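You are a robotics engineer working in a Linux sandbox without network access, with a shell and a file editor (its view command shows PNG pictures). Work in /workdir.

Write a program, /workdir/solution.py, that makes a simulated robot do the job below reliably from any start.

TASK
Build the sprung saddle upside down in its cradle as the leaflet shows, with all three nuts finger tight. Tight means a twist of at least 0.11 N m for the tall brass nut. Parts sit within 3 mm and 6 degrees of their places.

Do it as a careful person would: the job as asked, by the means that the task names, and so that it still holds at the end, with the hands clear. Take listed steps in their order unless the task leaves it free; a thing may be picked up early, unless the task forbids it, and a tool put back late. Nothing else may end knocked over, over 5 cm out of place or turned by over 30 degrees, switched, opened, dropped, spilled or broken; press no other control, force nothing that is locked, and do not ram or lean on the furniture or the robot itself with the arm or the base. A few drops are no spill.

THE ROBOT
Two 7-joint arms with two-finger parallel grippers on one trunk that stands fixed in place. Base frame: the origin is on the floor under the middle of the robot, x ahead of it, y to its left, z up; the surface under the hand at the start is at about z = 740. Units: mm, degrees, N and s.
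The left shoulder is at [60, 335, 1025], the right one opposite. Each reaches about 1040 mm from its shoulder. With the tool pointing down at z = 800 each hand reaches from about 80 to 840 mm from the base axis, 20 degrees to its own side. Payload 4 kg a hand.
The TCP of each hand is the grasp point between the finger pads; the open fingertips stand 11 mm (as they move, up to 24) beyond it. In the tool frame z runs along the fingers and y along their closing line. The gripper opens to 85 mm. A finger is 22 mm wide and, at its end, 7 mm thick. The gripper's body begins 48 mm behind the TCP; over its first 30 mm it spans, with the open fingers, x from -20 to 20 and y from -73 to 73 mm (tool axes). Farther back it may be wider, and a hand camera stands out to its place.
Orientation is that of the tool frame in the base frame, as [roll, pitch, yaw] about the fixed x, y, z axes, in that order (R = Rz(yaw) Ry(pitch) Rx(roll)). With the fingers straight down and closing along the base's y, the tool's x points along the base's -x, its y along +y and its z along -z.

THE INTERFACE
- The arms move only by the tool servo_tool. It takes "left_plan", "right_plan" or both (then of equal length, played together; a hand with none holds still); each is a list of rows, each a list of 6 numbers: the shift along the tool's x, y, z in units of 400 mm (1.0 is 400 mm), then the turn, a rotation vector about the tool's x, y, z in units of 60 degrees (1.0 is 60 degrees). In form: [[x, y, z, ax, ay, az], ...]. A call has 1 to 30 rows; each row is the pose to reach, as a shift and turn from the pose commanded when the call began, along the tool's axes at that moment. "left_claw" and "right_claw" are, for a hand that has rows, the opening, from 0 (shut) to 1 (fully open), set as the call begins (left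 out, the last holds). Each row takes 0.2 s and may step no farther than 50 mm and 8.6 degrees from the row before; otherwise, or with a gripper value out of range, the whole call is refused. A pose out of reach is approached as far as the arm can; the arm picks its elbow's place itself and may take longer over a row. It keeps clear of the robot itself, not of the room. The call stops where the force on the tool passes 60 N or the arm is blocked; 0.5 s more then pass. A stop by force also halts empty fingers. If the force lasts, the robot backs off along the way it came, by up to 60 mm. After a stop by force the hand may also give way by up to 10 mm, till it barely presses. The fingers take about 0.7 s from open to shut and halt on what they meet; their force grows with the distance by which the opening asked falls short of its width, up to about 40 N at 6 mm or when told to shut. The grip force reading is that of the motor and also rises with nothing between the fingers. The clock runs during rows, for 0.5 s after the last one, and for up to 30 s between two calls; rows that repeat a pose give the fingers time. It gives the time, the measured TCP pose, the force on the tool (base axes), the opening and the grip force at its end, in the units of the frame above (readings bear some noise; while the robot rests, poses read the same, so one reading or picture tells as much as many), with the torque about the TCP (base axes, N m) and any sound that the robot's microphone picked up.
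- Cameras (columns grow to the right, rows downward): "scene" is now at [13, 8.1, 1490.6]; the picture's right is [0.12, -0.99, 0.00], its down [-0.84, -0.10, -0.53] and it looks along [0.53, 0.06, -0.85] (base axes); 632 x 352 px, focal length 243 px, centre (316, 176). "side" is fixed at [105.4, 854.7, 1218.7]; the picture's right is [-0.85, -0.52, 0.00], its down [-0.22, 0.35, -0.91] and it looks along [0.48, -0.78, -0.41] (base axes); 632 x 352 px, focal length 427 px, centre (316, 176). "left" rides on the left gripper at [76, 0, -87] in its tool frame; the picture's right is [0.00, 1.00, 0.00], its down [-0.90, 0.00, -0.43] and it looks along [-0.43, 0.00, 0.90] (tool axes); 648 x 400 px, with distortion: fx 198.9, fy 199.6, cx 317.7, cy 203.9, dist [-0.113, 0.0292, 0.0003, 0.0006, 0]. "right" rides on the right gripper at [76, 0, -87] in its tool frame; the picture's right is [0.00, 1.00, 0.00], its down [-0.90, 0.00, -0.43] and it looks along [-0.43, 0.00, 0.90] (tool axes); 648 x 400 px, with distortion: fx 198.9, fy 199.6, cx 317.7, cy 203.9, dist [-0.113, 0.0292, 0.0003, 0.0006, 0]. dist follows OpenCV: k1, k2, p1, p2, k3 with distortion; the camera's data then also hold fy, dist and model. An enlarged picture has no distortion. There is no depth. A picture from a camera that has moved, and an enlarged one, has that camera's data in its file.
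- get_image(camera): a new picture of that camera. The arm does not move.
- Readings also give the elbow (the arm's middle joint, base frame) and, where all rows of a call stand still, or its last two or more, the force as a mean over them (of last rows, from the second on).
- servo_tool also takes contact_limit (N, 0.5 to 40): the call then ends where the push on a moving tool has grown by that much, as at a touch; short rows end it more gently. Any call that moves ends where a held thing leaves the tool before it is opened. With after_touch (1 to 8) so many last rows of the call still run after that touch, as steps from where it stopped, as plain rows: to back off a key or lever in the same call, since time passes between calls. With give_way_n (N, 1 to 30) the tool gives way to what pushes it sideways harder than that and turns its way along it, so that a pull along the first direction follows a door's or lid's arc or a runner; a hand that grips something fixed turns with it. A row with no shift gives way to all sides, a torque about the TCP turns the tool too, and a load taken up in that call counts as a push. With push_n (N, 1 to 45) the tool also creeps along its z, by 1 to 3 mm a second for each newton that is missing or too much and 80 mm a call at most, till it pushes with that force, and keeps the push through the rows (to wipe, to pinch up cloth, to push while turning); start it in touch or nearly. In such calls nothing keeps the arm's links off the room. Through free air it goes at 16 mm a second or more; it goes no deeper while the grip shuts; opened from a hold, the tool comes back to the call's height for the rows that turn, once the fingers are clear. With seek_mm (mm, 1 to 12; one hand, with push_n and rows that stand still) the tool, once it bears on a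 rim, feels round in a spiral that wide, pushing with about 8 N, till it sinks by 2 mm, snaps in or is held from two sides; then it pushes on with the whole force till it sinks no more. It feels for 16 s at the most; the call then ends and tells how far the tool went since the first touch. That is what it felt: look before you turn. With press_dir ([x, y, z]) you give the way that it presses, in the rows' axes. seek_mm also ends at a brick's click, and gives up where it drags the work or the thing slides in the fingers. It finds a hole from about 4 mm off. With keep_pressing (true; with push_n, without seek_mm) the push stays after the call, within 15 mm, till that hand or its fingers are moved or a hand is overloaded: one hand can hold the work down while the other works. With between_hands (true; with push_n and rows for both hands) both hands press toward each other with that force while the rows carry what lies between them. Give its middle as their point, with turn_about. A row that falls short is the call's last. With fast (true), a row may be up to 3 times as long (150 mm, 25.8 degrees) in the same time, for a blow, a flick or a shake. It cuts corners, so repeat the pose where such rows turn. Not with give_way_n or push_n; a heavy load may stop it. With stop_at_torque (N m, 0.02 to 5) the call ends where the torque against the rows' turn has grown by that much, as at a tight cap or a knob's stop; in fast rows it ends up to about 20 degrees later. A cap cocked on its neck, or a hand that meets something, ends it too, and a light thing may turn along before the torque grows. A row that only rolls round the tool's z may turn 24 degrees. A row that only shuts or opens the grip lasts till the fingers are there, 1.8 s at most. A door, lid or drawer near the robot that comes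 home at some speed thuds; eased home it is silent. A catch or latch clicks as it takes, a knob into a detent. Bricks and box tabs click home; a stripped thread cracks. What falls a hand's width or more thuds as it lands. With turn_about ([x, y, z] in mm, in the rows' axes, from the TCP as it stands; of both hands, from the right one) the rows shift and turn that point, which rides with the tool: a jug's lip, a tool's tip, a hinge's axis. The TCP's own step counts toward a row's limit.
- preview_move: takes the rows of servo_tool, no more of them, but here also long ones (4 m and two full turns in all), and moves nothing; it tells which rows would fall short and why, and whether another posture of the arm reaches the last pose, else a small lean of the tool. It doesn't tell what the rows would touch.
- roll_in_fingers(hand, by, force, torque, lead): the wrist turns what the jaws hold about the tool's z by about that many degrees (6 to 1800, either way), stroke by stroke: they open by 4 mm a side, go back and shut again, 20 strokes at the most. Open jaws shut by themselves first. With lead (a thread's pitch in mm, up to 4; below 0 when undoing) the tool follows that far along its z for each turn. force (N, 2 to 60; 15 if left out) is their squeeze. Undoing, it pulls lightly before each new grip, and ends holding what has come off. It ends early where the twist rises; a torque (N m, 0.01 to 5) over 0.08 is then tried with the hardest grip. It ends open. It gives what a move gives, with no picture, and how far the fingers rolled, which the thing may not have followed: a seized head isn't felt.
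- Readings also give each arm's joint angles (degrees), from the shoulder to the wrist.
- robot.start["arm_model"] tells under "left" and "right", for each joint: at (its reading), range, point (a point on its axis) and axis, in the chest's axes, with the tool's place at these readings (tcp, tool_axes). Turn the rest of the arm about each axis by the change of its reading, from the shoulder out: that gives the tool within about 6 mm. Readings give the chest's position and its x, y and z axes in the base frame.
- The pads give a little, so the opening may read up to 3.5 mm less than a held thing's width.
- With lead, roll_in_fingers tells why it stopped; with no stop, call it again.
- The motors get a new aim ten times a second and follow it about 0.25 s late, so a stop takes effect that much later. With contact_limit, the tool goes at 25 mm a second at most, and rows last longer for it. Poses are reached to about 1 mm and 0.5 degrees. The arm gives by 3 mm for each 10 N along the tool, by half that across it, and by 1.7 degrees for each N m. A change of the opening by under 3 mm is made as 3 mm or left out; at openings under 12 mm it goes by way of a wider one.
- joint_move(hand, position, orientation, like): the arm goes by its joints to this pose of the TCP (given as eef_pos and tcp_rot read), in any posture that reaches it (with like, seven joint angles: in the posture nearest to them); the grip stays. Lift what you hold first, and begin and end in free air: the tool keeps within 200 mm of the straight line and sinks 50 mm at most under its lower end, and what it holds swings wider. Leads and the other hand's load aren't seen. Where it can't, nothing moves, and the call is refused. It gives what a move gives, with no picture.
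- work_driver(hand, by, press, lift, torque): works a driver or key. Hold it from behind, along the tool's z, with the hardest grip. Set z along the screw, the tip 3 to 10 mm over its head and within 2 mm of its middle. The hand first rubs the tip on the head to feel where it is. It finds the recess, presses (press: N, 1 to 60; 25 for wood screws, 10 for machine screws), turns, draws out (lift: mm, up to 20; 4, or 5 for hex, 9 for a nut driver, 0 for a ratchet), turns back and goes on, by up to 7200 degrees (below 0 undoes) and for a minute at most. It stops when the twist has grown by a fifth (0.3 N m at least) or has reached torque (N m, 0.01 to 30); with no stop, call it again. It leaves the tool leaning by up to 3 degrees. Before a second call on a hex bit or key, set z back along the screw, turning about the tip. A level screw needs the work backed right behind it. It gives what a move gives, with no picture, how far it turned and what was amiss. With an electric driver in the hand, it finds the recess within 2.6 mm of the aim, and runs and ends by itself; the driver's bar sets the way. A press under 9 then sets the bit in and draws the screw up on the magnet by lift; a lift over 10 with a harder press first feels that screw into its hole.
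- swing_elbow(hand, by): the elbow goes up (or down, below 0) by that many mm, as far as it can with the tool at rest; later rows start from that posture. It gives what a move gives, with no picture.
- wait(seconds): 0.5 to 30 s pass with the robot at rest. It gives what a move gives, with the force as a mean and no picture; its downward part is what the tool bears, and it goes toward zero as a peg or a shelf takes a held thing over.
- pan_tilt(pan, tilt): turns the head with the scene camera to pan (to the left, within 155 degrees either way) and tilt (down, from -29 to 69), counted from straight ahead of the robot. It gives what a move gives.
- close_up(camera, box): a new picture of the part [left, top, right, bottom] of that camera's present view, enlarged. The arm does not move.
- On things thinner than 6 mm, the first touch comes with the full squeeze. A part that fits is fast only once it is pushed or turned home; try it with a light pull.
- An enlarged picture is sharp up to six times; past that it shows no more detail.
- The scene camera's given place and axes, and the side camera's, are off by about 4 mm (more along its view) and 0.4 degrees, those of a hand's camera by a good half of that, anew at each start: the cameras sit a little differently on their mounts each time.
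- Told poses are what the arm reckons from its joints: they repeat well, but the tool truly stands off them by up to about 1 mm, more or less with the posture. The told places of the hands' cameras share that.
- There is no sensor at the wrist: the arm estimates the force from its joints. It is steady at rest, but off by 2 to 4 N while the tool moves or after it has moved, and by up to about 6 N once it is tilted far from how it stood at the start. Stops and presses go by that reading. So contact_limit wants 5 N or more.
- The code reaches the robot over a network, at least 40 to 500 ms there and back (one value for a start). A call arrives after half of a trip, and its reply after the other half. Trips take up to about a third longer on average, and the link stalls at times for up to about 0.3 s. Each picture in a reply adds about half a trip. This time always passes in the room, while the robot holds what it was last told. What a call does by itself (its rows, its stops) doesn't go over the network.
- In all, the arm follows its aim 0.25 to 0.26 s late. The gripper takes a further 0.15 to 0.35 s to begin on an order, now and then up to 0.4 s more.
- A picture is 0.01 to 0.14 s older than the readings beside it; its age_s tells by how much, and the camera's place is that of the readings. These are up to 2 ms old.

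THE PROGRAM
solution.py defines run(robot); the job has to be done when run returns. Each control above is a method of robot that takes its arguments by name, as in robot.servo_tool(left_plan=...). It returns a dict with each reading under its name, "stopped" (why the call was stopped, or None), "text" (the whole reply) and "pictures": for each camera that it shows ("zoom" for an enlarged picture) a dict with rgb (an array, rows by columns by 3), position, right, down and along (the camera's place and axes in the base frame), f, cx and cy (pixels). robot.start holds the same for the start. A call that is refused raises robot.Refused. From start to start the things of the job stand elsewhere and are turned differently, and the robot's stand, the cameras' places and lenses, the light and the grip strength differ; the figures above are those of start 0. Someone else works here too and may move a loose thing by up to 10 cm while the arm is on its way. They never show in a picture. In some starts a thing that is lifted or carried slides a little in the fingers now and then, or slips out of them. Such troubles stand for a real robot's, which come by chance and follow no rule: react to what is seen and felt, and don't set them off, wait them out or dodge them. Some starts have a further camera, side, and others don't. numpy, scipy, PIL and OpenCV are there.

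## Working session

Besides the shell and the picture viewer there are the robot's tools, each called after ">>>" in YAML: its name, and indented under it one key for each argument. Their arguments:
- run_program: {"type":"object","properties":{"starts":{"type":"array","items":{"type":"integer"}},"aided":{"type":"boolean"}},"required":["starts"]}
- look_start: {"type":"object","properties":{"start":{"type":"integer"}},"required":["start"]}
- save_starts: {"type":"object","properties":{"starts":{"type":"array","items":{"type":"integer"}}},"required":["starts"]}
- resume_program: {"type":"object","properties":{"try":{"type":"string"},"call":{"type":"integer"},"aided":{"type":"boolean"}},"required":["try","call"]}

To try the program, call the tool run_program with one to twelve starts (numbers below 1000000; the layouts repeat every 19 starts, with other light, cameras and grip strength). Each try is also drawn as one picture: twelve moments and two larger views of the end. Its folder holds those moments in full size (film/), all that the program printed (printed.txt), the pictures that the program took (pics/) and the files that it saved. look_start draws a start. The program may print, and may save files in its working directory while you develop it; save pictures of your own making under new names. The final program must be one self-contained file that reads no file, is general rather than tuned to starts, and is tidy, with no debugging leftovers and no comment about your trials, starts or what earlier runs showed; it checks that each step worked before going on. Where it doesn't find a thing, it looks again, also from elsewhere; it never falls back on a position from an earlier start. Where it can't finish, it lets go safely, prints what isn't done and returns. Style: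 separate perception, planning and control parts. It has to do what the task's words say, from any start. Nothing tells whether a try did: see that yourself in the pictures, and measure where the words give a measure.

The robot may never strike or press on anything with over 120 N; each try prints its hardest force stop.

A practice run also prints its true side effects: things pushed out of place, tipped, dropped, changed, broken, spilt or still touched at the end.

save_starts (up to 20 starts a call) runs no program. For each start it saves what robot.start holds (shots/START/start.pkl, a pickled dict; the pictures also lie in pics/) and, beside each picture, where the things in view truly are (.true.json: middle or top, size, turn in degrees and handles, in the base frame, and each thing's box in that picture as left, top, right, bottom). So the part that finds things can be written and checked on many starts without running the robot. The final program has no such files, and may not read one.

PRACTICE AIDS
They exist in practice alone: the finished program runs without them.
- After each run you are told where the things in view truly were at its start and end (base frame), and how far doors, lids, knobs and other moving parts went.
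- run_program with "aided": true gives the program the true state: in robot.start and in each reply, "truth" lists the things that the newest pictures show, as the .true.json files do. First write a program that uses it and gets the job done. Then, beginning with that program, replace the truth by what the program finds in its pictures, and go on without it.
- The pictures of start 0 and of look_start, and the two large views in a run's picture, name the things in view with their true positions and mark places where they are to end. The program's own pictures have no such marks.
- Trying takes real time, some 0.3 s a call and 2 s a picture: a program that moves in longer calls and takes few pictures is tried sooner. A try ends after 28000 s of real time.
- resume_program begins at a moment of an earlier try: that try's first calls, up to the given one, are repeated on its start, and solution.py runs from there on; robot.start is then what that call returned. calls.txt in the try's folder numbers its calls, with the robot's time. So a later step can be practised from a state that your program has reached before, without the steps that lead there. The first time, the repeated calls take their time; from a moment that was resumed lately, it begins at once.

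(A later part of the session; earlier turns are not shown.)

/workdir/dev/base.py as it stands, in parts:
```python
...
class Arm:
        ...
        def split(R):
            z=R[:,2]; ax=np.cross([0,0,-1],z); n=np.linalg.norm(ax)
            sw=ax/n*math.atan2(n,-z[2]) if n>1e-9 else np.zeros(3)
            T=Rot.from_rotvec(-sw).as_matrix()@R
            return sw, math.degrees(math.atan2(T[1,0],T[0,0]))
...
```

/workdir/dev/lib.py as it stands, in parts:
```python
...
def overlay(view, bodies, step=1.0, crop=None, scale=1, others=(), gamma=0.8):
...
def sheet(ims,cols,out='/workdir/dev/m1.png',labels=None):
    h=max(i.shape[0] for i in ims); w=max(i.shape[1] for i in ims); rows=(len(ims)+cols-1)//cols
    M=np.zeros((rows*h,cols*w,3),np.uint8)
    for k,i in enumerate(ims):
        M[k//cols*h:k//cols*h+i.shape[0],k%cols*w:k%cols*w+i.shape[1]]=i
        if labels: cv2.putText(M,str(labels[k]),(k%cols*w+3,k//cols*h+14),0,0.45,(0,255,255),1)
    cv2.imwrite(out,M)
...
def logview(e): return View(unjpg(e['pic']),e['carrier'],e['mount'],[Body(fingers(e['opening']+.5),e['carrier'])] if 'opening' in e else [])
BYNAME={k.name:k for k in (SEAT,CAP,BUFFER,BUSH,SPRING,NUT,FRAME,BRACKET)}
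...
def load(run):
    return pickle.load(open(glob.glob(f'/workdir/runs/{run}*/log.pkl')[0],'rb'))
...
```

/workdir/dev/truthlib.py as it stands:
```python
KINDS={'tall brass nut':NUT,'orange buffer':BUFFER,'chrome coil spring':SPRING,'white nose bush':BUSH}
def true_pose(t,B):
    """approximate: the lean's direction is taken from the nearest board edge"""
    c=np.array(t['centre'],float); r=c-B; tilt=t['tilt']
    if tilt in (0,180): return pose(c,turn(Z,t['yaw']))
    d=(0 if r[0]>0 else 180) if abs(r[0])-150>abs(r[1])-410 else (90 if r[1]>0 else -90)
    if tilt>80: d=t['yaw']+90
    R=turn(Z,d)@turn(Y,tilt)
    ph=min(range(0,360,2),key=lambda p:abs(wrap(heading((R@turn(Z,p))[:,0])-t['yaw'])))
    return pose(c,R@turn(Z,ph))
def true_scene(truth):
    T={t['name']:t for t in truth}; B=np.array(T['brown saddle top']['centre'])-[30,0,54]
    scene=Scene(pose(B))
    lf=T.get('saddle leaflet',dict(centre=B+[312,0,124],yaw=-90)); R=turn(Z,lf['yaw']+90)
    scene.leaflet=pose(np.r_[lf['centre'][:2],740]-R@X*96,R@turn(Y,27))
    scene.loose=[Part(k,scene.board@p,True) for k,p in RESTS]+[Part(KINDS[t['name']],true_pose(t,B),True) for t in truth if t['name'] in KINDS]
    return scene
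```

>>> run_program:
  starts: [100,101,102,103,104,105,106,107,108,109,110,111]
  aided: true

```text
start 100: the program ran to its end; ended at 535 s after 376 calls; force stops 0; side effects: none; picture: runs/021_start100/film.png
truly, at the start (base frame, mm): black spring seat middle [525.0, -265.0, 765.0], turned -90.0 degrees; orange buffer middle [348.0, -497.0, 751.0], turned 168.0 degrees; chrome coil spring middle [352.0, -340.0, 772.0], turned -56.0 degrees; silver spring cap middle [525.0, -340.0, 764.0], turned -90.0 degrees; black spring seat middle [455.0, -265.0, 765.0], turned -90.0 degrees; orange buffer middle [277.0, -236.0, 767.0], turned 16.0 degrees; chrome coil spring middle [588.0, -431.0, 769.0], turned 42.0 degrees; silver spring cap middle [455.0, -340.0, 764.0], turned -90.0 degrees; white nose bush middle [495.0, -553.0, 751.0], turned -87.0 degrees; black rail frame middle [400.0, 190.0, 780.0], turned 0.0 degrees; red reflector bracket middle [405.0, 330.0, 778.0], turned -90.0 degrees; tall brass nut middle [402.0, -498.0, 745.0], turned 10.0 degrees; tall brass nut middle [288.0, -166.0, 754.0], turned -165.0 degrees; tall brass nut middle [446.0, -433.0, 754.0], turned -128.0 degrees; brown saddle top middle [455.0, -55.0, 803.0], turned -90.0 degrees; saddle job board middle [425.0, -55.0, 768.0], turned -90.0 degrees
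truly, at the end (base frame, mm): black spring seat middle [399.0, -133.0, 793.0], turned -105.0 degrees; orange buffer middle [400.0, -133.0, 815.0], turned 44.0 degrees; chrome coil spring middle [510.0, -133.0, 816.0], turned -21.0 degrees; silver spring cap middle [400.0, -132.0, 838.0], turned -60.0 degrees; black spring seat middle [510.0, -133.0, 793.0], turned -105.0 degrees; orange buffer middle [510.0, -133.0, 815.0], turned 16.0 degrees; chrome coil spring middle [400.0, -133.0, 816.0], turned 73.0 degrees; silver spring cap middle [510.0, -132.0, 838.0], turned -75.0 degrees; white nose bush middle [456.0, 43.0, 800.0], turned -11.0 degrees; black rail frame middle [424.0, 94.0, 773.0], turned -50.0 degrees; red reflector bracket middle [412.0, 245.0, 761.0], turned -164.0 degrees; tall brass nut middle [402.0, -498.0, 745.0], turned 10.0 degrees; tall brass nut middle [288.0, -166.0, 754.0], turned -165.0 degrees; tall brass nut middle [387.0, -438.0, 754.0], turned -126.0 degrees
 534.6 DROP nut from [  22. -378.   27.] to [ -38. -383.    4.] 0 -126.0 # 126 [135, 136]  534.6 END real 759

start 101: the program ran to its end; ended at 597 s after 400 calls; force stops 0; side effects: none; picture: runs/021_start101/film.png
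truly, at the start (base frame, mm): black spring seat middle [575.0, -215.0, 765.0], turned -90.0 degrees; orange buffer middle [529.0, -472.0, 758.0], turned -173.0 degrees; chrome coil spring middle [645.0, -388.0, 768.0], turned -165.0 degrees; silver spring cap middle [575.0, -290.0, 764.0], turned -90.0 degrees; black spring seat middle [505.0, -215.0, 765.0], turned -90.0 degrees; orange buffer middle [373.0, 13.0, 767.0], turned -163.0 degrees; chrome coil spring middle [320.0, -406.0, 769.0], turned -82.0 degrees; silver spring cap middle [505.0, -290.0, 764.0], turned -90.0 degrees; white nose bush middle [422.0, -467.0, 751.0], turned -131.0 degrees; black rail frame middle [450.0, 240.0, 780.0], turned 0.0 degrees; red reflector bracket middle [455.0, 380.0, 778.0], turned -90.0 degrees; tall brass nut middle [307.0, -191.0, 747.0], turned -86.0 degrees; tall brass nut middle [352.0, -323.0, 754.0], turned 45.0 degrees; tall brass nut middle [426.0, -177.0, 754.0], turned 96.0 degrees; brown saddle top middle [505.0, -5.0, 803.0], turned -90.0 degrees; saddle job board middle [475.0, -5.0, 768.0], turned -90.0 degrees
truly, at the end (base frame, mm): black spring seat middle [451.0, -83.0, 793.0], turned -105.0 degrees; orange buffer middle [560.0, -83.0, 815.0], turned -129.0 degrees; chrome coil spring middle [560.0, -83.0, 816.0], turned -130.0 degrees; silver spring cap middle [450.0, -83.0, 838.0], turned -60.0 degrees; black spring seat middle [560.0, -83.0, 793.0], turned -105.0 degrees; orange buffer middle [450.0, -83.0, 815.0], turned -178.0 degrees; chrome coil spring middle [450.0, -82.0, 816.0], turned -56.0 degrees; silver spring cap middle [560.0, -83.0, 838.0], turned -60.0 degrees; white nose bush middle [422.0, -467.0, 751.0], turned -131.0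 degrees; black rail frame middle [450.0, 240.0, 780.0], turned 0.0 degrees; red reflector bracket middle [492.0, 17.0, 801.0], turned 118.0 degrees; tall brass nut middle [307.0, -191.0, 747.0], turned -86.0 degrees; tall brass nut middle [380.0, -148.0, 754.0], turned 88.0 degrees; tall brass nut middle [427.0, -171.0, 754.0], turned 106.0 degrees; brown saddle top middle [505.0, -5.0, 803.0], turned -90.0 degrees; saddle job board middle [475.0, -5.0, 768.0], turned -90.0 degrees
 596.6 -- plan_fitting nut on the nose stud [-168. -187.   -2.] None  596.6 END real 821

start 102: the program ran to its end; ended at 236 s after 198 calls; force stops 0; side effects: none; picture: runs/021_start102/film.png
truly, at the start (base frame, mm): black spring seat middle [575.0, -165.0, 765.0], turned -90.0 degrees; orange buffer middle [300.0, 77.0, 751.0], turned -95.0 degrees; chrome coil spring middle [311.0, -81.0, 769.0], turned -144.0 degrees; silver spring cap middle [575.0, -240.0, 764.0], turned -90.0 degrees; black spring seat middle [505.0, -165.0, 765.0], turned -90.0 degrees; orange buffer middle [416.0, -352.0, 767.0], turned -85.0 degrees; chrome coil spring middle [555.0, -303.0, 772.0], turned -100.0 degrees; silver spring cap middle [505.0, -240.0, 764.0], turned -90.0 degrees; white nose bush middle [662.0, -401.0, 751.0], turned -172.0 degrees; black rail frame middle [450.0, 290.0, 780.0], turned 0.0 degrees; red reflector bracket middle [455.0, 430.0, 778.0], turned -90.0 degrees; tall brass nut middle [615.0, -310.0, 754.0], turned 160.0 degrees; tall brass nut middle [297.0, -187.0, 745.0], turned 53.0 degrees; tall brass nut middle [433.0, -423.0, 745.0], turned -137.0 degrees; brown saddle top middle [505.0, 45.0, 803.0], turned -90.0 degrees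; saddle job board middle [475.0, 45.0, 768.0], turned -90.0 degrees
truly, at the end (base frame, mm): black spring seat middle [425.0, -162.0, 753.0], turned -87.0 degrees; orange buffer middle [300.0, 77.0, 751.0], turned -95.0 degrees; chrome coil spring middle [311.0, -81.0, 768.0], turned -144.0 degrees; silver spring cap middle [462.0, -105.0, 766.0], turned -99.0 degrees; black spring seat middle [511.0, -129.0, 753.0], turned -106.0 degrees; orange buffer middle [416.0, -352.0, 767.0], turned -85.0 degrees; chrome coil spring middle [555.0, -303.0, 772.0], turned -100.0 degrees; silver spring cap middle [526.0, -155.0, 759.0], turned -102.0 degrees; white nose bush middle [662.0, -401.0, 751.0], turned -172.0 degrees; black rail frame middle [504.0, 81.0, 796.0], turned -89.0 degrees; red reflector bracket middle [471.0, 245.0, 761.0], turned -179.0 degrees; tall brass nut middle [615.0, -310.0, 754.0], turned 160.0 degrees; tall brass nut middle [297.0, -187.0, 745.0], turned 53.0 degrees; tall brass nut middle [433.0, -423.0, 745.0], turned -137.0 degrees; saddle job board middle [475.0, 45.0, 768.0], turned -90.0 degrees; brown saddle top middle [505.0, 45.0, 803.0], turned -90.0 degrees
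 235.4 DROP reflector bracket from [  1. 190. 130.] to [ -4. 200.  12.] 90 -179.0 # 87 [96, 97]  235.4 END real 307

start 103: the program ran to its end; ended at 256 s after 195 calls; force stops 0; side effects: none; picture: runs/021_start103/film.png
truly, at the start (base frame, mm): black spring seat middle [525.0, -65.0, 765.0], turned -90.0 degrees; orange buffer middle [305.0, -155.0, 767.0], turned -157.0 degrees; chrome coil spring middle [669.0, -219.0, 763.0], turned -175.0 degrees; silver spring cap middle [525.0, -140.0, 764.0], turned -90.0 degrees; black spring seat middle [455.0, -65.0, 765.0], turned -90.0 degrees; orange buffer middle [416.0, -330.0, 758.0], turned -81.0 degrees; chrome coil spring middle [303.0, 146.0, 772.0], turned -2.0 degrees; silver spring cap middle [455.0, -140.0, 764.0], turned -90.0 degrees; white nose bush middle [696.0, -154.0, 751.0], turned 147.0 degrees; black rail frame middle [400.0, 390.0, 780.0], turned 0.0 degrees; red reflector bracket middle [405.0, 530.0, 778.0], turned -90.0 degrees; tall brass nut middle [471.0, -319.0, 745.0], turned 147.0 degrees; tall brass nut middle [371.0, -193.0, 754.0], turned -79.0 degrees; tall brass nut middle [286.0, -20.0, 754.0], turned 138.0 degrees; brown saddle top middle [455.0, 145.0, 803.0], turned -90.0 degrees; saddle job board middle [425.0, 145.0, 768.0], turned -90.0 degrees
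truly, at the end (base frame, mm): black spring seat middle [459.0, -19.0, 768.0], turned -59.0 degrees; orange buffer middle [305.0, -155.0, 767.0], turned -157.0 degrees; chrome coil spring middle [669.0, -219.0, 763.0], turned -175.0 degrees; silver spring cap middle [377.0, 20.0, 769.0], turned -52.0 degrees; black spring seat middle [475.0, 42.0, 800.0], turned -90.0 degrees; orange buffer middle [416.0, -330.0, 758.0], turned -81.0 degrees; chrome coil spring middle [303.0, 146.0, 772.0], turned -2.0 degrees; silver spring cap middle [480.0, 45.0, 792.0], turned -74.0 degrees; white nose bush middle [696.0, -154.0, 751.0], turned 147.0 degrees; black rail frame middle [458.0, 195.0, 796.0], turned -88.0 degrees; red reflector bracket middle [440.0, 315.0, 766.0], turned -97.0 degrees; tall brass nut middle [471.0, -319.0, 745.0], turned 147.0 degrees; tall brass nut middle [371.0, -193.0, 754.0], turned -79.0 degrees; tall brass nut middle [286.0, -20.0, 754.0], turned 138.0 degrees; brown saddle top middle [455.0, 145.0, 803.0], turned -90.0 degrees; saddle job board middle [425.0, 145.0, 768.0], turned -90.0 degrees
 255.8 DROP rail frame from [ 31.  25. 135.] to [33. 50. 46.] 11 -88.0 # 87 [96, 97]  255.8 END real 333

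start 104: the program ran to its end; ended at 341 s after 247 calls; force stops 0; side effects: none; picture: runs/021_start104/film.png
truly, at the start (base frame, mm): black spring seat middle [475.0, -265.0, 765.0], turned -90.0 degrees; orange buffer middle [267.0, -116.0, 767.0], turned 109.0 degrees; chrome coil spring middle [238.0, -196.0, 772.0], turned 114.0 degrees; silver spring cap middle [475.0, -340.0, 764.0], turned -90.0 degrees; black spring seat middle [405.0, -265.0, 765.0], turned -90.0 degrees; orange buffer middle [579.0, -363.0, 758.0], turned -13.0 degrees; chrome coil spring middle [326.0, -230.0, 772.0], turned -77.0 degrees; silver spring cap middle [405.0, -340.0, 764.0], turned -90.0 degrees; white nose bush middle [385.0, -445.0, 760.0], turned 91.0 degrees; black rail frame middle [350.0, 190.0, 780.0], turned 0.0 degrees; red reflector bracket middle [355.0, 330.0, 778.0], turned -90.0 degrees; tall brass nut middle [269.0, -479.0, 747.0], turned 0.0 degrees; tall brass nut middle [653.0, -408.0, 745.0], turned 76.0 degrees; tall brass nut middle [235.0, -404.0, 754.0], turned -34.0 degrees; saddle leaflet middle [679.0, -87.0, 873.0], turned -90.0 degrees; brown saddle top middle [405.0, -55.0, 803.0], turned -90.0 degrees
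truly, at the end (base frame, mm): black spring seat middle [350.0, -133.0, 793.0], turned -105.0 degrees; orange buffer middle [350.0, -133.0, 815.0], turned 124.0 degrees; chrome coil spring middle [279.0, -267.0, 772.0], turned 133.0 degrees; silver spring cap middle [475.0, -340.0, 764.0], turned -90.0 degrees; black spring seat middle [460.0, -133.0, 793.0], turned -21.0 degrees; orange buffer middle [460.0, -132.0, 815.0], turned -58.0 degrees; chrome coil spring middle [490.0, -425.0, 772.0], turned -75.0 degrees; silver spring cap middle [405.0, -340.0, 764.0], turned -90.0 degrees; white nose bush middle [385.0, -445.0, 760.0], turned 91.0 degrees; black rail frame middle [350.0, 190.0, 780.0], turned 0.0 degrees; red reflector bracket middle [385.0, 119.0, 766.0], turned -112.0 degrees; tall brass nut middle [269.0, -479.0, 747.0], turned 0.0 degrees; tall brass nut middle [653.0, -408.0, 745.0], turned 76.0 degrees; tall brass nut middle [235.0, -404.0, 754.0], turned -34.0 degrees
 340.9 -- plan_fitting nut on the nose stud [-139. -348.    6.] None  340.9 END real 468

start 105: the program ran to its end; ended at 521 s after 346 calls; force stops 0; side effects: none; picture: runs/021_start105/film.png
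truly, at the start (base frame, mm): black spring seat middle [625.0, -165.0, 765.0], turned -90.0 degrees; orange buffer middle [349.0, -258.0, 758.0], turned -150.0 degrees; chrome coil spring middle [613.0, -421.0, 763.0], turned 66.0 degrees; silver spring cap middle [625.0, -240.0, 764.0], turned -90.0 degrees; black spring seat middle [555.0, -165.0, 765.0], turned -90.0 degrees; orange buffer middle [422.0, 21.0, 767.0], turned 17.0 degrees; chrome coil spring middle [354.0, -72.0, 763.0], turned 161.0 degrees; silver spring cap middle [555.0, -240.0, 764.0], turned -90.0 degrees; white nose bush middle [674.0, -331.0, 760.0], turned 141.0 degrees; black rail frame middle [500.0, 290.0, 780.0], turned 0.0 degrees; red reflector bracket middle [505.0, 430.0, 778.0], turned -90.0 degrees; tall brass nut middle [492.0, -286.0, 754.0], turned 148.0 degrees; tall brass nut middle [429.0, -156.0, 754.0], turned 21.0 degrees; tall brass nut middle [689.0, -268.0, 747.0], turned 98.0 degrees; brown saddle top middle [555.0, 45.0, 803.0], turned -90.0 degrees; saddle job board middle [525.0, 45.0, 768.0], turned -90.0 degrees
truly, at the end (base frame, mm): black spring seat middle [500.0, -33.0, 793.0], turned -105.0 degrees; orange buffer middle [610.0, -33.0, 815.0], turned -120.0 degrees; chrome coil spring middle [609.0, -33.0, 816.0], turned 101.0 degrees; silver spring cap middle [500.0, -33.0, 838.0], turned -76.0 degrees; black spring seat middle [610.0, -33.0, 793.0], turned -105.0 degrees; orange buffer middle [500.0, -33.0, 815.0], turned -14.0 degrees; chrome coil spring middle [501.0, -33.0, 816.0], turned 147.0 degrees; silver spring cap middle [610.0, -33.0, 838.0], turned -75.0 degrees; white nose bush middle [556.0, 143.0, 800.0], turned -175.0 degrees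; black rail frame middle [563.0, 122.0, 788.0], turned -83.0 degrees; red reflector bracket middle [445.0, 55.0, 755.0], turned 0.0 degrees; tall brass nut middle [492.0, -286.0, 754.0], turned 148.0 degrees; tall brass nut middle [558.0, -42.0, 794.0], turned 27.0 degrees; tall brass nut middle [689.0, -268.0, 747.0], turned 98.0 degrees; brown saddle top middle [555.0, 45.0, 803.0], turned -90.0 degrees; saddle job board middle [525.0, 45.0, 768.0], turned -90.0 degrees
 520.5 DROP nut from [ 61. -84. 147.] to [ 33. -87.  44.] 0 27.0 # 117 [126, 127]  520.5 END real 749

start 106: the program ran to its end; ended at 546 s after 396 calls; force stops 0; side effects: none; picture: runs/021_start106/film.png
truly, at the start (base frame, mm): black spring seat middle [575.0, -65.0, 765.0], turned -90.0 degrees; orange buffer middle [346.0, 184.0, 767.0], turned 8.0 degrees; chrome coil spring middle [377.0, -296.0, 763.0], turned 122.0 degrees; silver spring cap middle [575.0, -140.0, 764.0], turned -90.0 degrees; black spring seat middle [505.0, -65.0, 765.0], turned -90.0 degrees; orange buffer middle [598.0, -211.0, 767.0], turned -87.0 degrees; chrome coil spring middle [502.0, -284.0, 768.0], turned -37.0 degrees; silver spring cap middle [505.0, -140.0, 764.0], turned -90.0 degrees; white nose bush middle [609.0, -263.0, 760.0], turned 125.0 degrees; black rail frame middle [450.0, 390.0, 780.0], turned 0.0 degrees; red reflector bracket middle [455.0, 530.0, 778.0], turned -90.0 degrees; tall brass nut middle [333.0, -107.0, 754.0], turned 175.0 degrees; tall brass nut middle [524.0, -190.0, 754.0], turned -136.0 degrees; tall brass nut middle [400.0, -81.0, 754.0], turned 57.0 degrees; brown saddle top middle [505.0, 145.0, 803.0], turned -90.0 degrees; saddle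 job board middle [475.0, 145.0, 768.0], turned -90.0 degrees
truly, at the end (base frame, mm): black spring seat middle [450.0, 67.0, 793.0], turned -90.0 degrees; orange buffer middle [451.0, 67.0, 815.0], turned 7.0 degrees; chrome coil spring middle [560.0, 69.0, 816.0], turned 167.0 degrees; silver spring cap middle [450.0, 67.0, 838.0], turned -61.0 degrees; black spring seat middle [561.0, 68.0, 793.0], turned -90.0 degrees; orange buffer middle [561.0, 68.0, 815.0], turned -57.0 degrees; chrome coil spring middle [450.0, 68.0, 816.0], turned 104.0 degrees; silver spring cap middle [560.0, 68.0, 838.0], turned -44.0 degrees; white nose bush middle [504.0, 244.0, 800.0], turned -174.0 degrees; black rail frame middle [480.0, 275.0, 775.0], turned -53.0 degrees; red reflector bracket middle [471.0, 363.0, 761.0], turned -168.0 degrees; tall brass nut middle [374.0, -76.0, 754.0], turned 179.0 degrees; tall brass nut middle [524.0, -190.0, 754.0], turned -136.0 degrees; tall brass nut middle [400.0, -81.0, 754.0], turned 57.0 degrees; brown saddle top middle [505.0, 145.0, 803.0], turned -90.0 degrees; saddle job board middle [475.0, 145.0, 768.0], turned -90.0 degrees
 545.6 DROP nut from [ -54. -187.  126.] to [-100. -221.    4.] 0 179.0 # 136 [145, 146]  545.6 END real 780

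start 107: the program ran to its end; ended at 776 s after 519 calls; force stops 0; side effects: none; picture: runs/021_start107/film.png
truly, at the start (base frame, mm): black spring seat middle [575.0, -65.0, 765.0], turned -90.0 degrees; orange buffer middle [296.0, 80.0, 758.0], turned -126.0 degrees; chrome coil spring middle [307.0, -51.0, 768.0], turned 118.0 degrees; silver spring cap middle [575.0, -140.0, 764.0], turned -90.0 degrees; black spring seat middle [505.0, -65.0, 765.0], turned -90.0 degrees; orange buffer middle [363.0, 155.0, 767.0], turned -99.0 degrees; chrome coil spring middle [501.0, -308.0, 760.0], turned -166.0 degrees; silver spring cap middle [505.0, -140.0, 764.0], turned -90.0 degrees; white nose bush middle [333.0, -313.0, 751.0], turned 45.0 degrees; black rail frame middle [450.0, 390.0, 780.0], turned 0.0 degrees; red reflector bracket middle [455.0, 530.0, 778.0], turned -90.0 degrees; tall brass nut middle [399.0, -282.0, 747.0], turned -13.0 degrees; tall brass nut middle [624.0, -219.0, 754.0], turned -28.0 degrees; tall brass nut middle [458.0, -122.0, 754.0], turned -16.0 degrees; brown saddle top middle [505.0, 145.0, 803.0], turned -90.0 degrees; saddle job board middle [475.0, 145.0, 768.0], turned -90.0 degrees
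truly, at the end (base frame, mm): black spring seat middle [450.0, 66.0, 793.0], turned -90.0 degrees; orange buffer middle [450.0, 67.0, 815.0], turned -141.0 degrees; chrome coil spring middle [450.0, 66.0, 816.0], turned 117.0 degrees; silver spring cap middle [450.0, 67.0, 838.0], turned -61.0 degrees; black spring seat middle [560.0, 67.0, 793.0], turned -90.0 degrees; orange buffer middle [560.0, 67.0, 815.0], turned -85.0 degrees; chrome coil spring middle [560.0, 67.0, 816.0], turned 41.0 degrees; silver spring cap middle [560.0, 67.0, 838.0], turned -90.0 degrees; white nose bush middle [505.0, 243.0, 800.0], turned -17.0 degrees; black rail frame middle [470.0, 307.0, 777.0], turned -48.0 degrees; red reflector bracket middle [500.0, 77.0, 801.0], turned -94.0 degrees; tall brass nut middle [399.0, -282.0, 747.0], turned -13.0 degrees; tall brass nut middle [624.0, -219.0, 754.0], turned -28.0 degrees; tall brass nut middle [498.0, -9.0, 757.0], turned -123.0 degrees; brown saddle top middle [505.0, 145.0, 803.0], turned -90.0 degrees; saddle job board middle [475.0, 145.0, 768.0], turned -90.0 degrees
 775.7 DROP nut from [ 60. -72. 165.] to [  23. -154.    8.] 91 -123.0 # 193 [202, 203]  775.7 END real 986

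start 108: the program ran to its end; ended at 177 s after 140 calls; force stops 0; side effects: none; picture: runs/021_start108/film.png
truly, at the start (base frame, mm): black spring seat middle [525.0, -165.0, 765.0], turned -90.0 degrees; orange buffer middle [720.0, -318.0, 758.0], turned -148.0 degrees; chrome coil spring middle [308.0, -294.0, 772.0], turned -165.0 degrees; silver spring cap middle [525.0, -240.0, 764.0], turned -90.0 degrees; black spring seat middle [455.0, -165.0, 765.0], turned -90.0 degrees; orange buffer middle [568.0, -410.0, 758.0], turned -68.0 degrees; chrome coil spring middle [309.0, -33.0, 772.0], turned 137.0 degrees; silver spring cap middle [455.0, -240.0, 764.0], turned -90.0 degrees; white nose bush middle [696.0, -202.0, 751.0], turned 170.0 degrees; black rail frame middle [400.0, 290.0, 780.0], turned 0.0 degrees; red reflector bracket middle [405.0, 430.0, 778.0], turned -90.0 degrees; tall brass nut middle [366.0, -309.0, 754.0], turned 157.0 degrees; tall brass nut middle [529.0, -310.0, 754.0], turned -92.0 degrees; tall brass nut middle [523.0, -108.0, 754.0], turned 93.0 degrees; brown saddle top middle [455.0, 45.0, 803.0], turned -90.0 degrees; saddle job board middle [425.0, 45.0, 768.0], turned -90.0 degrees
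truly, at the end (base frame, mm): black spring seat middle [525.0, -165.0, 765.0], turned -90.0 degrees; orange buffer middle [720.0, -318.0, 758.0], turned -148.0 degrees; chrome coil spring middle [308.0, -294.0, 772.0], turned -165.0 degrees; silver spring cap middle [480.0, -189.0, 758.0], turned -81.0 degrees; black spring seat middle [455.0, -170.0, 769.0], turned -83.0 degrees; orange buffer middle [568.0, -410.0, 758.0], turned -68.0 degrees; chrome coil spring middle [309.0, -33.0, 772.0], turned 137.0 degrees; silver spring cap middle [465.0, -135.0, 766.0], turned 83.0 degrees; white nose bush middle [696.0, -202.0, 751.0], turned 170.0 degrees; black rail frame middle [427.0, 184.0, 775.0], turned -47.0 degrees; red reflector bracket middle [434.0, 332.0, 761.0], turned -79.0 degrees; tall brass nut middle [366.0, -309.0, 754.0], turned 157.0 degrees; tall brass nut middle [529.0, -310.0, 754.0], turned -92.0 degrees; tall brass nut middle [523.0, -108.0, 754.0], turned 93.0 degrees; brown saddle top middle [455.0, 45.0, 803.0], turned -90.0 degrees; saddle job board middle [425.0, 45.0, 768.0], turned -90.0 degrees
 176.5 DROP rail frame from [ 19.  80. 129.] to [  2. 139.  26.] 4 -47.0 # 61 [70, 71]  176.5 END real 251

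start 109: the program ran to its end; ended at 293 s after 194 calls; force stops 0; side effects: none; picture: runs/021_start109/film.png
truly, at the start (base frame, mm): black spring seat middle [575.0, -165.0, 765.0], turned -90.0 degrees; orange buffer middle [407.0, -336.0, 767.0], turned -109.0 degrees; chrome coil spring middle [555.0, -423.0, 763.0], turned 147.0 degrees; silver spring cap middle [575.0, -240.0, 764.0], turned -90.0 degrees; black spring seat middle [505.0, -165.0, 765.0], turned -90.0 degrees; orange buffer middle [350.0, 51.0, 767.0], turned -32.0 degrees; chrome coil spring middle [301.0, -257.0, 767.0], turned 99.0 degrees; silver spring cap middle [505.0, -240.0, 764.0], turned -90.0 degrees; white nose bush middle [710.0, -256.0, 751.0], turned -15.0 degrees; black rail frame middle [450.0, 290.0, 780.0], turned 0.0 degrees; red reflector bracket middle [455.0, 430.0, 778.0], turned -90.0 degrees; tall brass nut middle [388.0, -411.0, 745.0], turned -132.0 degrees; tall brass nut middle [596.0, -338.0, 754.0], turned 10.0 degrees; tall brass nut middle [337.0, -190.0, 754.0], turned 119.0 degrees; brown saddle top middle [505.0, 45.0, 803.0], turned -90.0 degrees; saddle job board middle [475.0, 45.0, 768.0], turned -90.0 degrees
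truly, at the end (base frame, mm): black spring seat middle [417.0, -94.0, 753.0], turned -18.0 degrees; orange buffer middle [407.0, -336.0, 767.0], turned -109.0 degrees; chrome coil spring middle [555.0, -423.0, 763.0], turned 147.0 degrees; silver spring cap middle [470.0, -122.0, 754.0], turned -83.0 degrees; black spring seat middle [525.0, -117.0, 774.0], turned 170.0 degrees; orange buffer middle [350.0, 51.0, 767.0], turned -32.0 degrees; chrome coil spring middle [300.0, -256.0, 767.0], turned 99.0 degrees; silver spring cap middle [514.0, -130.0, 752.0], turned -91.0 degrees; white nose bush middle [710.0, -256.0, 751.0], turned -15.0 degrees; black rail frame middle [491.0, 139.0, 777.0], turned -54.0 degrees; red reflector bracket middle [457.0, 305.0, 761.0], turned -158.0 degrees; tall brass nut middle [388.0, -411.0, 745.0], turned -132.0 degrees; tall brass nut middle [596.0, -338.0, 754.0], turned 10.0 degrees; tall brass nut middle [337.0, -190.0, 754.0], turned 119.0 degrees; brown saddle top middle [505.0, 45.0, 803.0], turned -90.0 degrees; saddle job board middle [475.0, 45.0, 768.0], turned -90.0 degrees
 291.9 DROP rail frame from [ 31.  25. 136.] to [15. 94. 28.] 0 -54.0 # 87 [96, 97]  291.9 END real 367

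start 110: the program ran to its end; ended at 220 s after 193 calls; force stops 0; side effects: none; picture: runs/021_start110/film.png
truly, at the start (base frame, mm): black spring seat middle [625.0, -115.0, 765.0], turned -90.0 degrees; orange buffer middle [747.0, -151.0, 758.0], turned 8.0 degrees; chrome coil spring middle [493.0, -265.0, 772.0], turned 60.0 degrees; silver spring cap middle [625.0, -190.0, 764.0], turned -90.0 degrees; black spring seat middle [555.0, -115.0, 765.0], turned -90.0 degrees; orange buffer middle [429.0, -402.0, 758.0], turned 53.0 degrees; chrome coil spring middle [362.0, -253.0, 769.0], turned -103.0 degrees; silver spring cap middle [555.0, -190.0, 764.0], turned -90.0 degrees; white nose bush middle [420.0, -4.0, 760.0], turned 134.0 degrees; black rail frame middle [500.0, 340.0, 780.0], turned 0.0 degrees; red reflector bracket middle [505.0, 480.0, 778.0], turned -90.0 degrees; tall brass nut middle [648.0, -297.0, 754.0], turned -168.0 degrees; tall brass nut middle [595.0, -64.0, 754.0], turned -134.0 degrees; tall brass nut middle [671.0, -123.0, 754.0], turned 134.0 degrees; brown saddle top middle [555.0, 95.0, 803.0], turned -90.0 degrees; saddle job board middle [525.0, 95.0, 768.0], turned -90.0 degrees
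truly, at the end (base frame, mm): black spring seat middle [479.0, -75.0, 753.0], turned -61.0 degrees; orange buffer middle [747.0, -151.0, 758.0], turned 8.0 degrees; chrome coil spring middle [493.0, -265.0, 772.0], turned 60.0 degrees; silver spring cap middle [545.0, -73.0, 758.0], turned -61.0 degrees; black spring seat middle [559.0, -106.0, 770.0], turned -88.0 degrees; orange buffer middle [429.0, -402.0, 758.0], turned 53.0 degrees; chrome coil spring middle [362.0, -253.0, 769.0], turned -103.0 degrees; silver spring cap middle [574.0, -74.0, 752.0], turned -93.0 degrees; white nose bush middle [420.0, -4.0, 760.0], turned 133.0 degrees; black rail frame middle [509.0, 315.0, 761.0], turned -10.0 degrees; red reflector bracket middle [531.0, 253.0, 773.0], turned -90.0 degrees; tall brass nut middle [648.0, -297.0, 754.0], turned -168.0 degrees; tall brass nut middle [600.0, -59.0, 754.0], turned -142.0 degrees; tall brass nut middle [671.0, -123.0, 754.0], turned 134.0 degrees; saddle job board middle [525.0, 95.0, 768.0], turned -90.0 degrees; brown saddle top middle [555.0, 95.0, 803.0], turned -90.0 degrees
 219.6 DROP reflector bracket from [ 12. 107. 139.] to [  6. 158.  24.] 8 -90.0 # 87 [96, 97]  219.6 END real 295

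start 111: the program ran to its end; ended at 738 s after 399 calls; force stops 0; side effects: none; picture: runs/021_start111/film.png
truly, at the start (base frame, mm): black spring seat middle [675.0, -165.0, 765.0], turned -90.0 degrees; orange buffer middle [410.0, -195.0, 758.0], turned 108.0 degrees; chrome coil spring middle [410.0, -284.0, 768.0], turned 170.0 degrees; silver spring cap middle [675.0, -240.0, 764.0], turned -90.0 degrees; black spring seat middle [605.0, -165.0, 765.0], turned -90.0 degrees; orange buffer middle [481.0, -319.0, 767.0], turned -102.0 degrees; chrome coil spring middle [745.0, -425.0, 763.0], turned 97.0 degrees; silver spring cap middle [605.0, -240.0, 764.0], turned -90.0 degrees; white nose bush middle [643.0, -315.0, 760.0], turned 18.0 degrees; black rail frame middle [550.0, 290.0, 780.0], turned 0.0 degrees; red reflector bracket middle [555.0, 430.0, 778.0], turned -90.0 degrees; tall brass nut middle [412.0, -98.0, 745.0], turned -127.0 degrees; tall brass nut middle [789.0, -239.0, 745.0], turned 29.0 degrees; tall brass nut middle [537.0, -115.0, 754.0], turned 76.0 degrees; saddle job board middle [575.0, 45.0, 768.0], turned -90.0 degrees; brown saddle top middle [605.0, 45.0, 803.0], turned -90.0 degrees
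truly, at the end (base frame, mm): black spring seat middle [550.0, -32.0, 793.0], turned -105.0 degrees; orange buffer middle [550.0, -32.0, 815.0], turned 137.0 degrees; chrome coil spring middle [549.0, -32.0, 816.0], turned -155.0 degrees; silver spring cap middle [550.0, -32.0, 838.0], turned -75.0 degrees; black spring seat middle [659.0, -33.0, 793.0], turned -105.0 degrees; orange buffer middle [659.0, -33.0, 815.0], turned -73.0 degrees; chrome coil spring middle [659.0, -32.0, 816.0], turned 138.0 degrees; silver spring cap middle [659.0, -33.0, 838.0], turned -76.0 degrees; white nose bush middle [606.0, 143.0, 800.0], turned 135.0 degrees; black rail frame middle [604.0, 55.0, 830.0], turned -90.0 degrees; red reflector bracket middle [604.0, -32.0, 831.0], turned 90.0 degrees; tall brass nut middle [412.0, -98.0, 745.0], turned -127.0 degrees; tall brass nut middle [789.0, -239.0, 745.0], turned 29.0 degrees; tall brass nut middle [537.0, -115.0, 754.0], turned 76.0 degrees; saddle job board middle [575.0, 45.0, 768.0], turned -90.0 degrees; brown saddle top middle [605.0, 45.0, 803.0], turned -90.0 degrees
 737.5 -- plan_fitting nut on the nose stud [-162. -143.   -4.] None  737.5 END real 1121
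```

```bash
cd /workdir; ls runs | grep 021; grep -h 'DROP' runs/021_start*/trace.txt | wc -l; for s in $(seq 100 111); do echo "== $s"; grep -h 'DROP\|MODE\|stuck\|hitch\|lost' runs/021_start$s/trace.txt | cut -c8-150; done
```

```text
021_start100
021_start101
021_start102
021_start103
021_start104
021_start105
021_start106
021_start107
021_start108
021_start109
021_start110
021_start111
45
== 100

DROP rail frame from [ 19.  80. 129.] to [ -1. 149.  23.] 8 -50.0 # 99 [108, 109]
DROP reflector bracket from [ -8. 274. 122.] to [-13. 300.  11.] 90 -165.0 # 112 [121, 122]
he fingers did not close on the nut
DROP nut from [  22. -378.   27.] to [ -38. -383.    4.] 0 -126.0 # 126 [135, 136]
== 101

he nose bush on the nose stud has failed too often
DROP reflector bracket from [ 22.   2. 150.] to [17. 21. 51.] 90 118.0 # 112 [121, 122]
DROP nut from [ 60. -84. 147.] to [ -95. -144.    4.] 0 88.0 # 127 [136, 137]
DROP nut from [ -47. -155.  165.] to [ -48. -167.    4.] 0 106.0 # 142 [151, 152]
== 102

DROP spring seat from [  43. -135.  131.] to [  36. -178.   10.] 16 -94.0 # 22 [31, 32]
DROP spring seat from [ -45. -179.  120.] to [ -50. -207.    4.] 0 -87.0 # 35 [44, 45]
DROP spring cap from [  44. -155.  118.] to [  51. -200.   10.] 28 -102.0 # 48 [57, 58]
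DROP spring cap from [ -54. -107.  141.] to [ -13. -150.   17.] 50 -99.0 # 61 [70, 71]
DROP rail frame from [ 30.  25. 136.] to [29. 36. 47.] 11 -89.0 # 74 [83, 84]
DROP reflector bracket from [  1. 190. 130.] to [ -4. 200.  12.] 90 -179.0 # 87 [96, 97]
== 103

DROP spring cap from [  56. -107.  141.] to [  55. -100.   42.] 0 -74.0 # 22 [31, 32]
DROP spring seat from [ 53. -97. 142.] to [  50. -104.   50.] 0 -90.0 # 35 [44, 45]
DROP spring cap from [ -46. -114.  141.] to [ -48. -125.   19.] 68 -51.0 # 48 [57, 58]
DROP spring seat from [  -2. -141.  132.] to [  34. -163.   18.] 47 -59.0 # 61 [70, 71]
DROP reflector bracket from [ 10. 106. 139.] to [ 15. 170.  16.] 0 -97.0 # 74 [83, 84]
DROP rail frame from [ 31.  25. 135.] to [33. 50. 46.] 11 -88.0 # 87 [96, 97]
== 104

he coil spring on the far rear stud has failed too often
DROP reflector bracket from [  9. 128. 138.] to [ 11. 174.  17.] 0 -112.0 # 88 [97, 98]
== 105

DROP rail frame from [ 30.  25. 137.] to [38. 77. 38.] 27 -83.0 # 89 [98, 99]
DROP reflector bracket from [ 20.  24. 149.] to [-80.  10.   5.] 112 0.0 # 102 [111, 112]
DROP nut from [ 61. -84. 147.] to [ 33. -87.  44.] 0 27.0 # 117 [126, 127]
== 106

DROP rail frame from [ 18.  80. 130.] to [  6. 130.  25.] 4 -53.0 # 108 [117, 118]
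DROP reflector bracket from [  2. 190. 130.] to [ -3. 218.  11.] 90 -168.0 # 121 [130, 131]
DROP nut from [ -54. -187.  126.] to [-100. -221.    4.] 0 179.0 # 136 [145, 146]
== 107

DROP rail frame from [ 16.  98. 127.] to [ -5. 162.  27.] 40 -48.0 # 165 [174, 175]
DROP reflector bracket from [ 30. -60. 157.] to [ 25. -68.  52.] 90 -94.0 # 178 [187, 188]
DROP nut from [ 60. -72. 165.] to [  23. -154.    8.] 91 -123.0 # 193 [202, 203]
== 108

DROP spring cap from [ 49. -99. 141.] to [  41. -183.   15.] 148 86.0 # 22 [31, 32]
DROP spring cap from [  10. -181.  108.] to [  55. -234.    9.] 26 -81.0 # 35 [44, 45]
DROP reflector bracket from [ -3. 232. 125.] to [  9. 287.  12.] 90 -37.0 # 48 [57, 58]
DROP rail frame from [ 19.  80. 129.] to [  2. 139.  26.] 4 -47.0 # 61 [70, 71]
== 109

DROP spring cap from [  47. -117.  133.] to [  38. -175.    9.] 24 -88.0 # 22 [31, 32]
DROP spring seat from [ 49. -99. 142.] to [  50. -160.   25.] 42 172.0 # 35 [44, 45]
DROP spring cap from [ -28. -136.  128.] to [  -6. -167.    5.] 5 -83.0 # 48 [57, 58]
DROP spring seat from [ -54. -107.  142.] to [ -59. -139.    4.] 180 -18.0 # 61 [70, 71]
DROP reflector bracket from [ -1. 211. 128.] to [-19. 260.  12.] 90 -131.0 # 74 [83, 84]
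DROP rail frame from [ 31.  25. 136.] to [15. 94. 28.] 0 -54.0 # 87 [96, 97]
== 110

DROP spring seat from [  37. -172.  120.] to [  30. -210.   16.] 0 -91.0 # 22 [31, 32]
DROP spring seat from [ -50. -137.  132.] to [ -46. -170.    4.] 0 -61.0 # 35 [44, 45]
DROP spring cap from [  44. -136.  126.] to [  42. -178.    9.] 26 -96.0 # 48 [57, 58]
DROP spring cap from [ -12. -156.  132.] to [  20. -168.    9.] 24 -61.0 # 61 [70, 71]
DROP rail frame from [  0. 172. 118.] to [-16. 220.  12.] 14 -10.0 # 74 [83, 84]
DROP reflector bracket from [ 12. 107. 139.] to [  6. 158.  24.] 8 -90.0 # 87 [96, 97]
== 111

DROP reflector bracket from [ 30. -60. 158.] to [ 30. -78.  82.] 180 90.0 # 118 [127, 128]
```

```bash
cd /workdir; for s in $(seq 100 111); do echo "== $s"; grep -h 'HITCH' runs/021_start$s/trace.txt | sed 's/stopped in row//; s/; the commanded pose is now the measured one//' | cut -c1-170 | head -6; done
```

```text
== 100
== 101
 432.6 HITCH nose bush on the nose stud the fingers cannot get at the nose bush [-194.  230.  139.] w 50.4
 451.3 HITCH nose bush on the nose stud the fingers cannot get at the nose bush [-189.  243.  138.] w 50.4
== 102
== 103
== 104
 218.8 HITCH coil spring on the far rear stud the coil spring is no longer where it was [-127. -134.   92.] w 56.8
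 278.2 HITCH coil spring on the far rear stud the right arm stopped:  7 (right hand): the held thing left the tool [ -67. -189.  165.] w 31.2
== 105
== 106
 184.4 HITCH buffer on the near rear stud the buffer is no longer where it was [-129.   39.   92.] w 37.3
== 107
 388.7 HITCH coil spring on the near rear stud the coil spring is no longer where it was [-109. -223.   93.] w 56.0
 539.3 HITCH nose bush on the nose stud the right arm has no clear way [-138. -458.   54.] w 21.2
 590.1 HITCH nose bush on the nose stud the right arm has no clear way [-138. -459.   53.] w 21.2
== 108
== 109
== 110
== 111
 514.7 HITCH nose bush on the nose stud the nose bush does not go down its stud [28. 97. 72.] w 21.1
 524.3 HITCH nose bush on the nose stud the right arm stopped:  7 (right hand): the held thing left the tool [  64. -358.   63.] w 0.0
```

```bash
cd /workdir/dev; cat > drops.py <<'E'
exec(open('/workdir/dev/lib.py').read())
import os
def drops():
    if os.path.exists('/workdir/dev/drops.pkl'): return pickle.load(open('/workdir/dev/drops.pkl','rb'))
    D=[]
    for f in sorted(glob.glob('/workdir/runs/021_start*/log.pkl')):
        L=pickle.load(open(f,'rb')); i=0
        while i<len(L):
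            if L[i]['tag']=='dsurvey':
                H=[e for e in L[i+9:i+11] if e['tag']=='dlocate']
                D.append(dict(run=f.split('/')[-2][-3:],kind=L[i]['kind_'],t=L[i]['t_'],scene=L[i]['scene'],where=L[i]['where'],hands=L[i]['hands'],survey=L[i:i+9],near=H,truth=L[i+8]['truth'])); i+=9
            else: i+=1
    pickle.dump(D,open('/workdir/dev/drops.pkl','wb')); return D
if __name__=='__main__' and len(sys.argv)>1:
    D=drops(); ims=[]; lab=[]
    for k,d in enumerate(D):
        if any(a in d['kind'] for a in sys.argv[1:]) and d['near']:
            v=logview(d['near'][1]); r=BYNAME[d['kind']].radius
            ims.append(overlay(v,[],crop=(d['t']['centre'],max(55,r+20)),scale=260)); lab.append(f"{k} {d['run']} t{d['t']['tilt']}")
    sheet(ims,6,labels=lab)
E
python3 drops.py frame bracket
```

```text
(no output)
```

View /workdir/dev/m1.png

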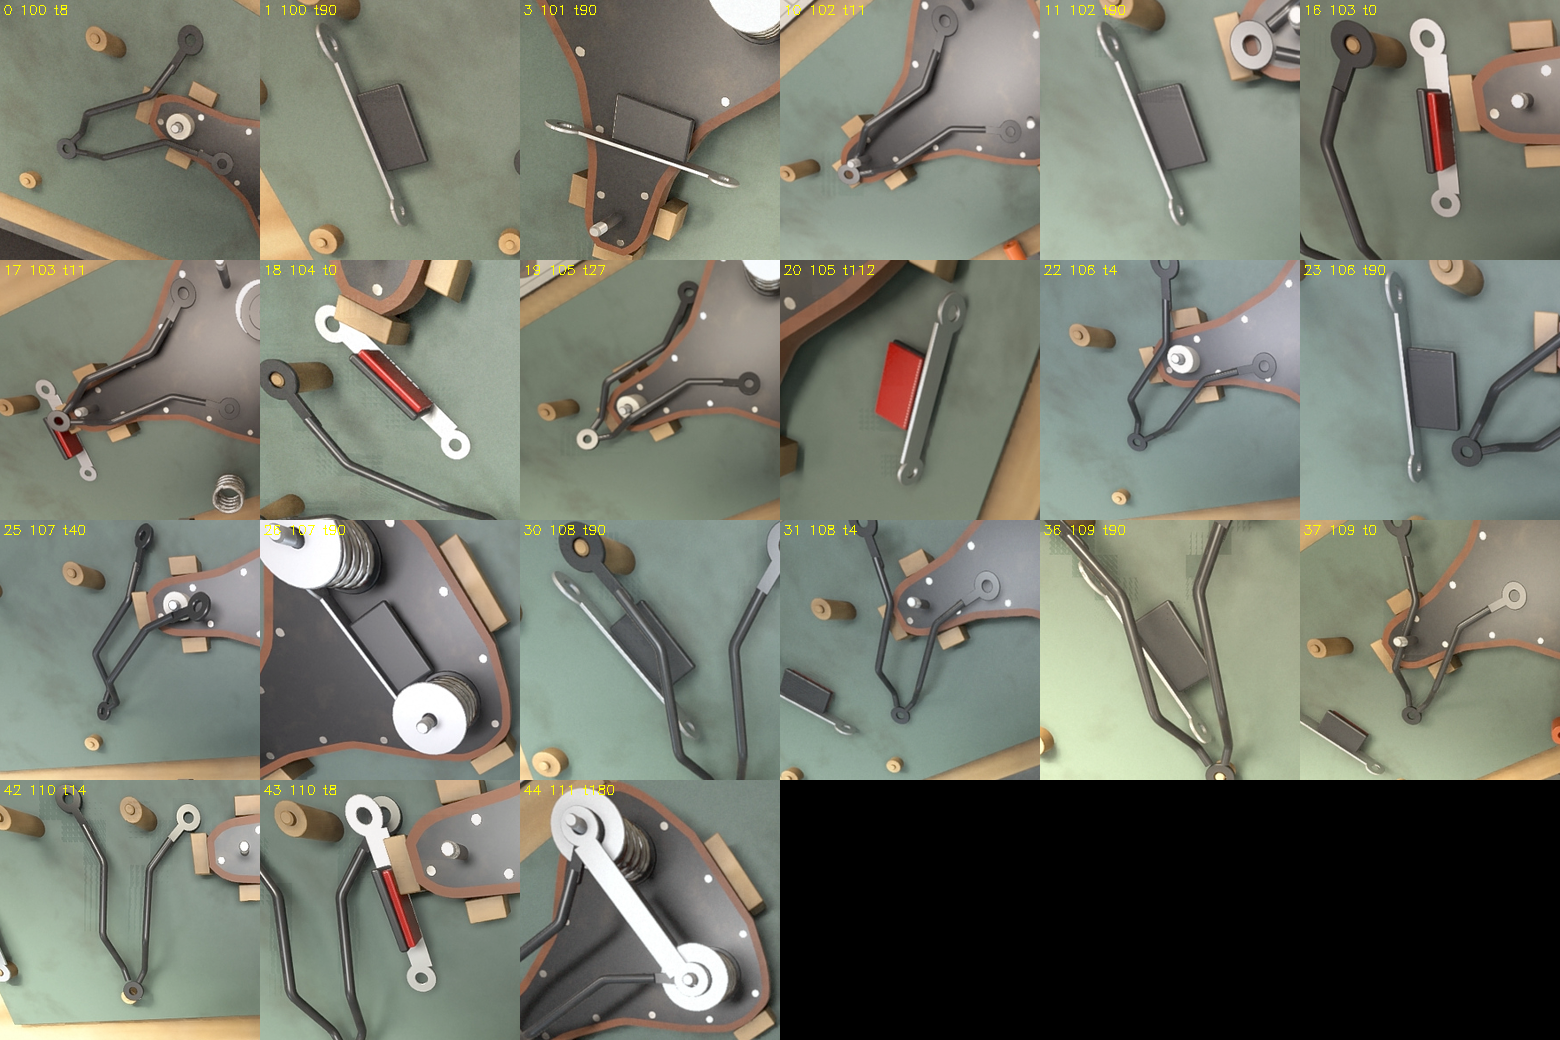

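```bash
cd /workdir/dev; python3 drops.py seat cap nut
```

```text
(no output)
```

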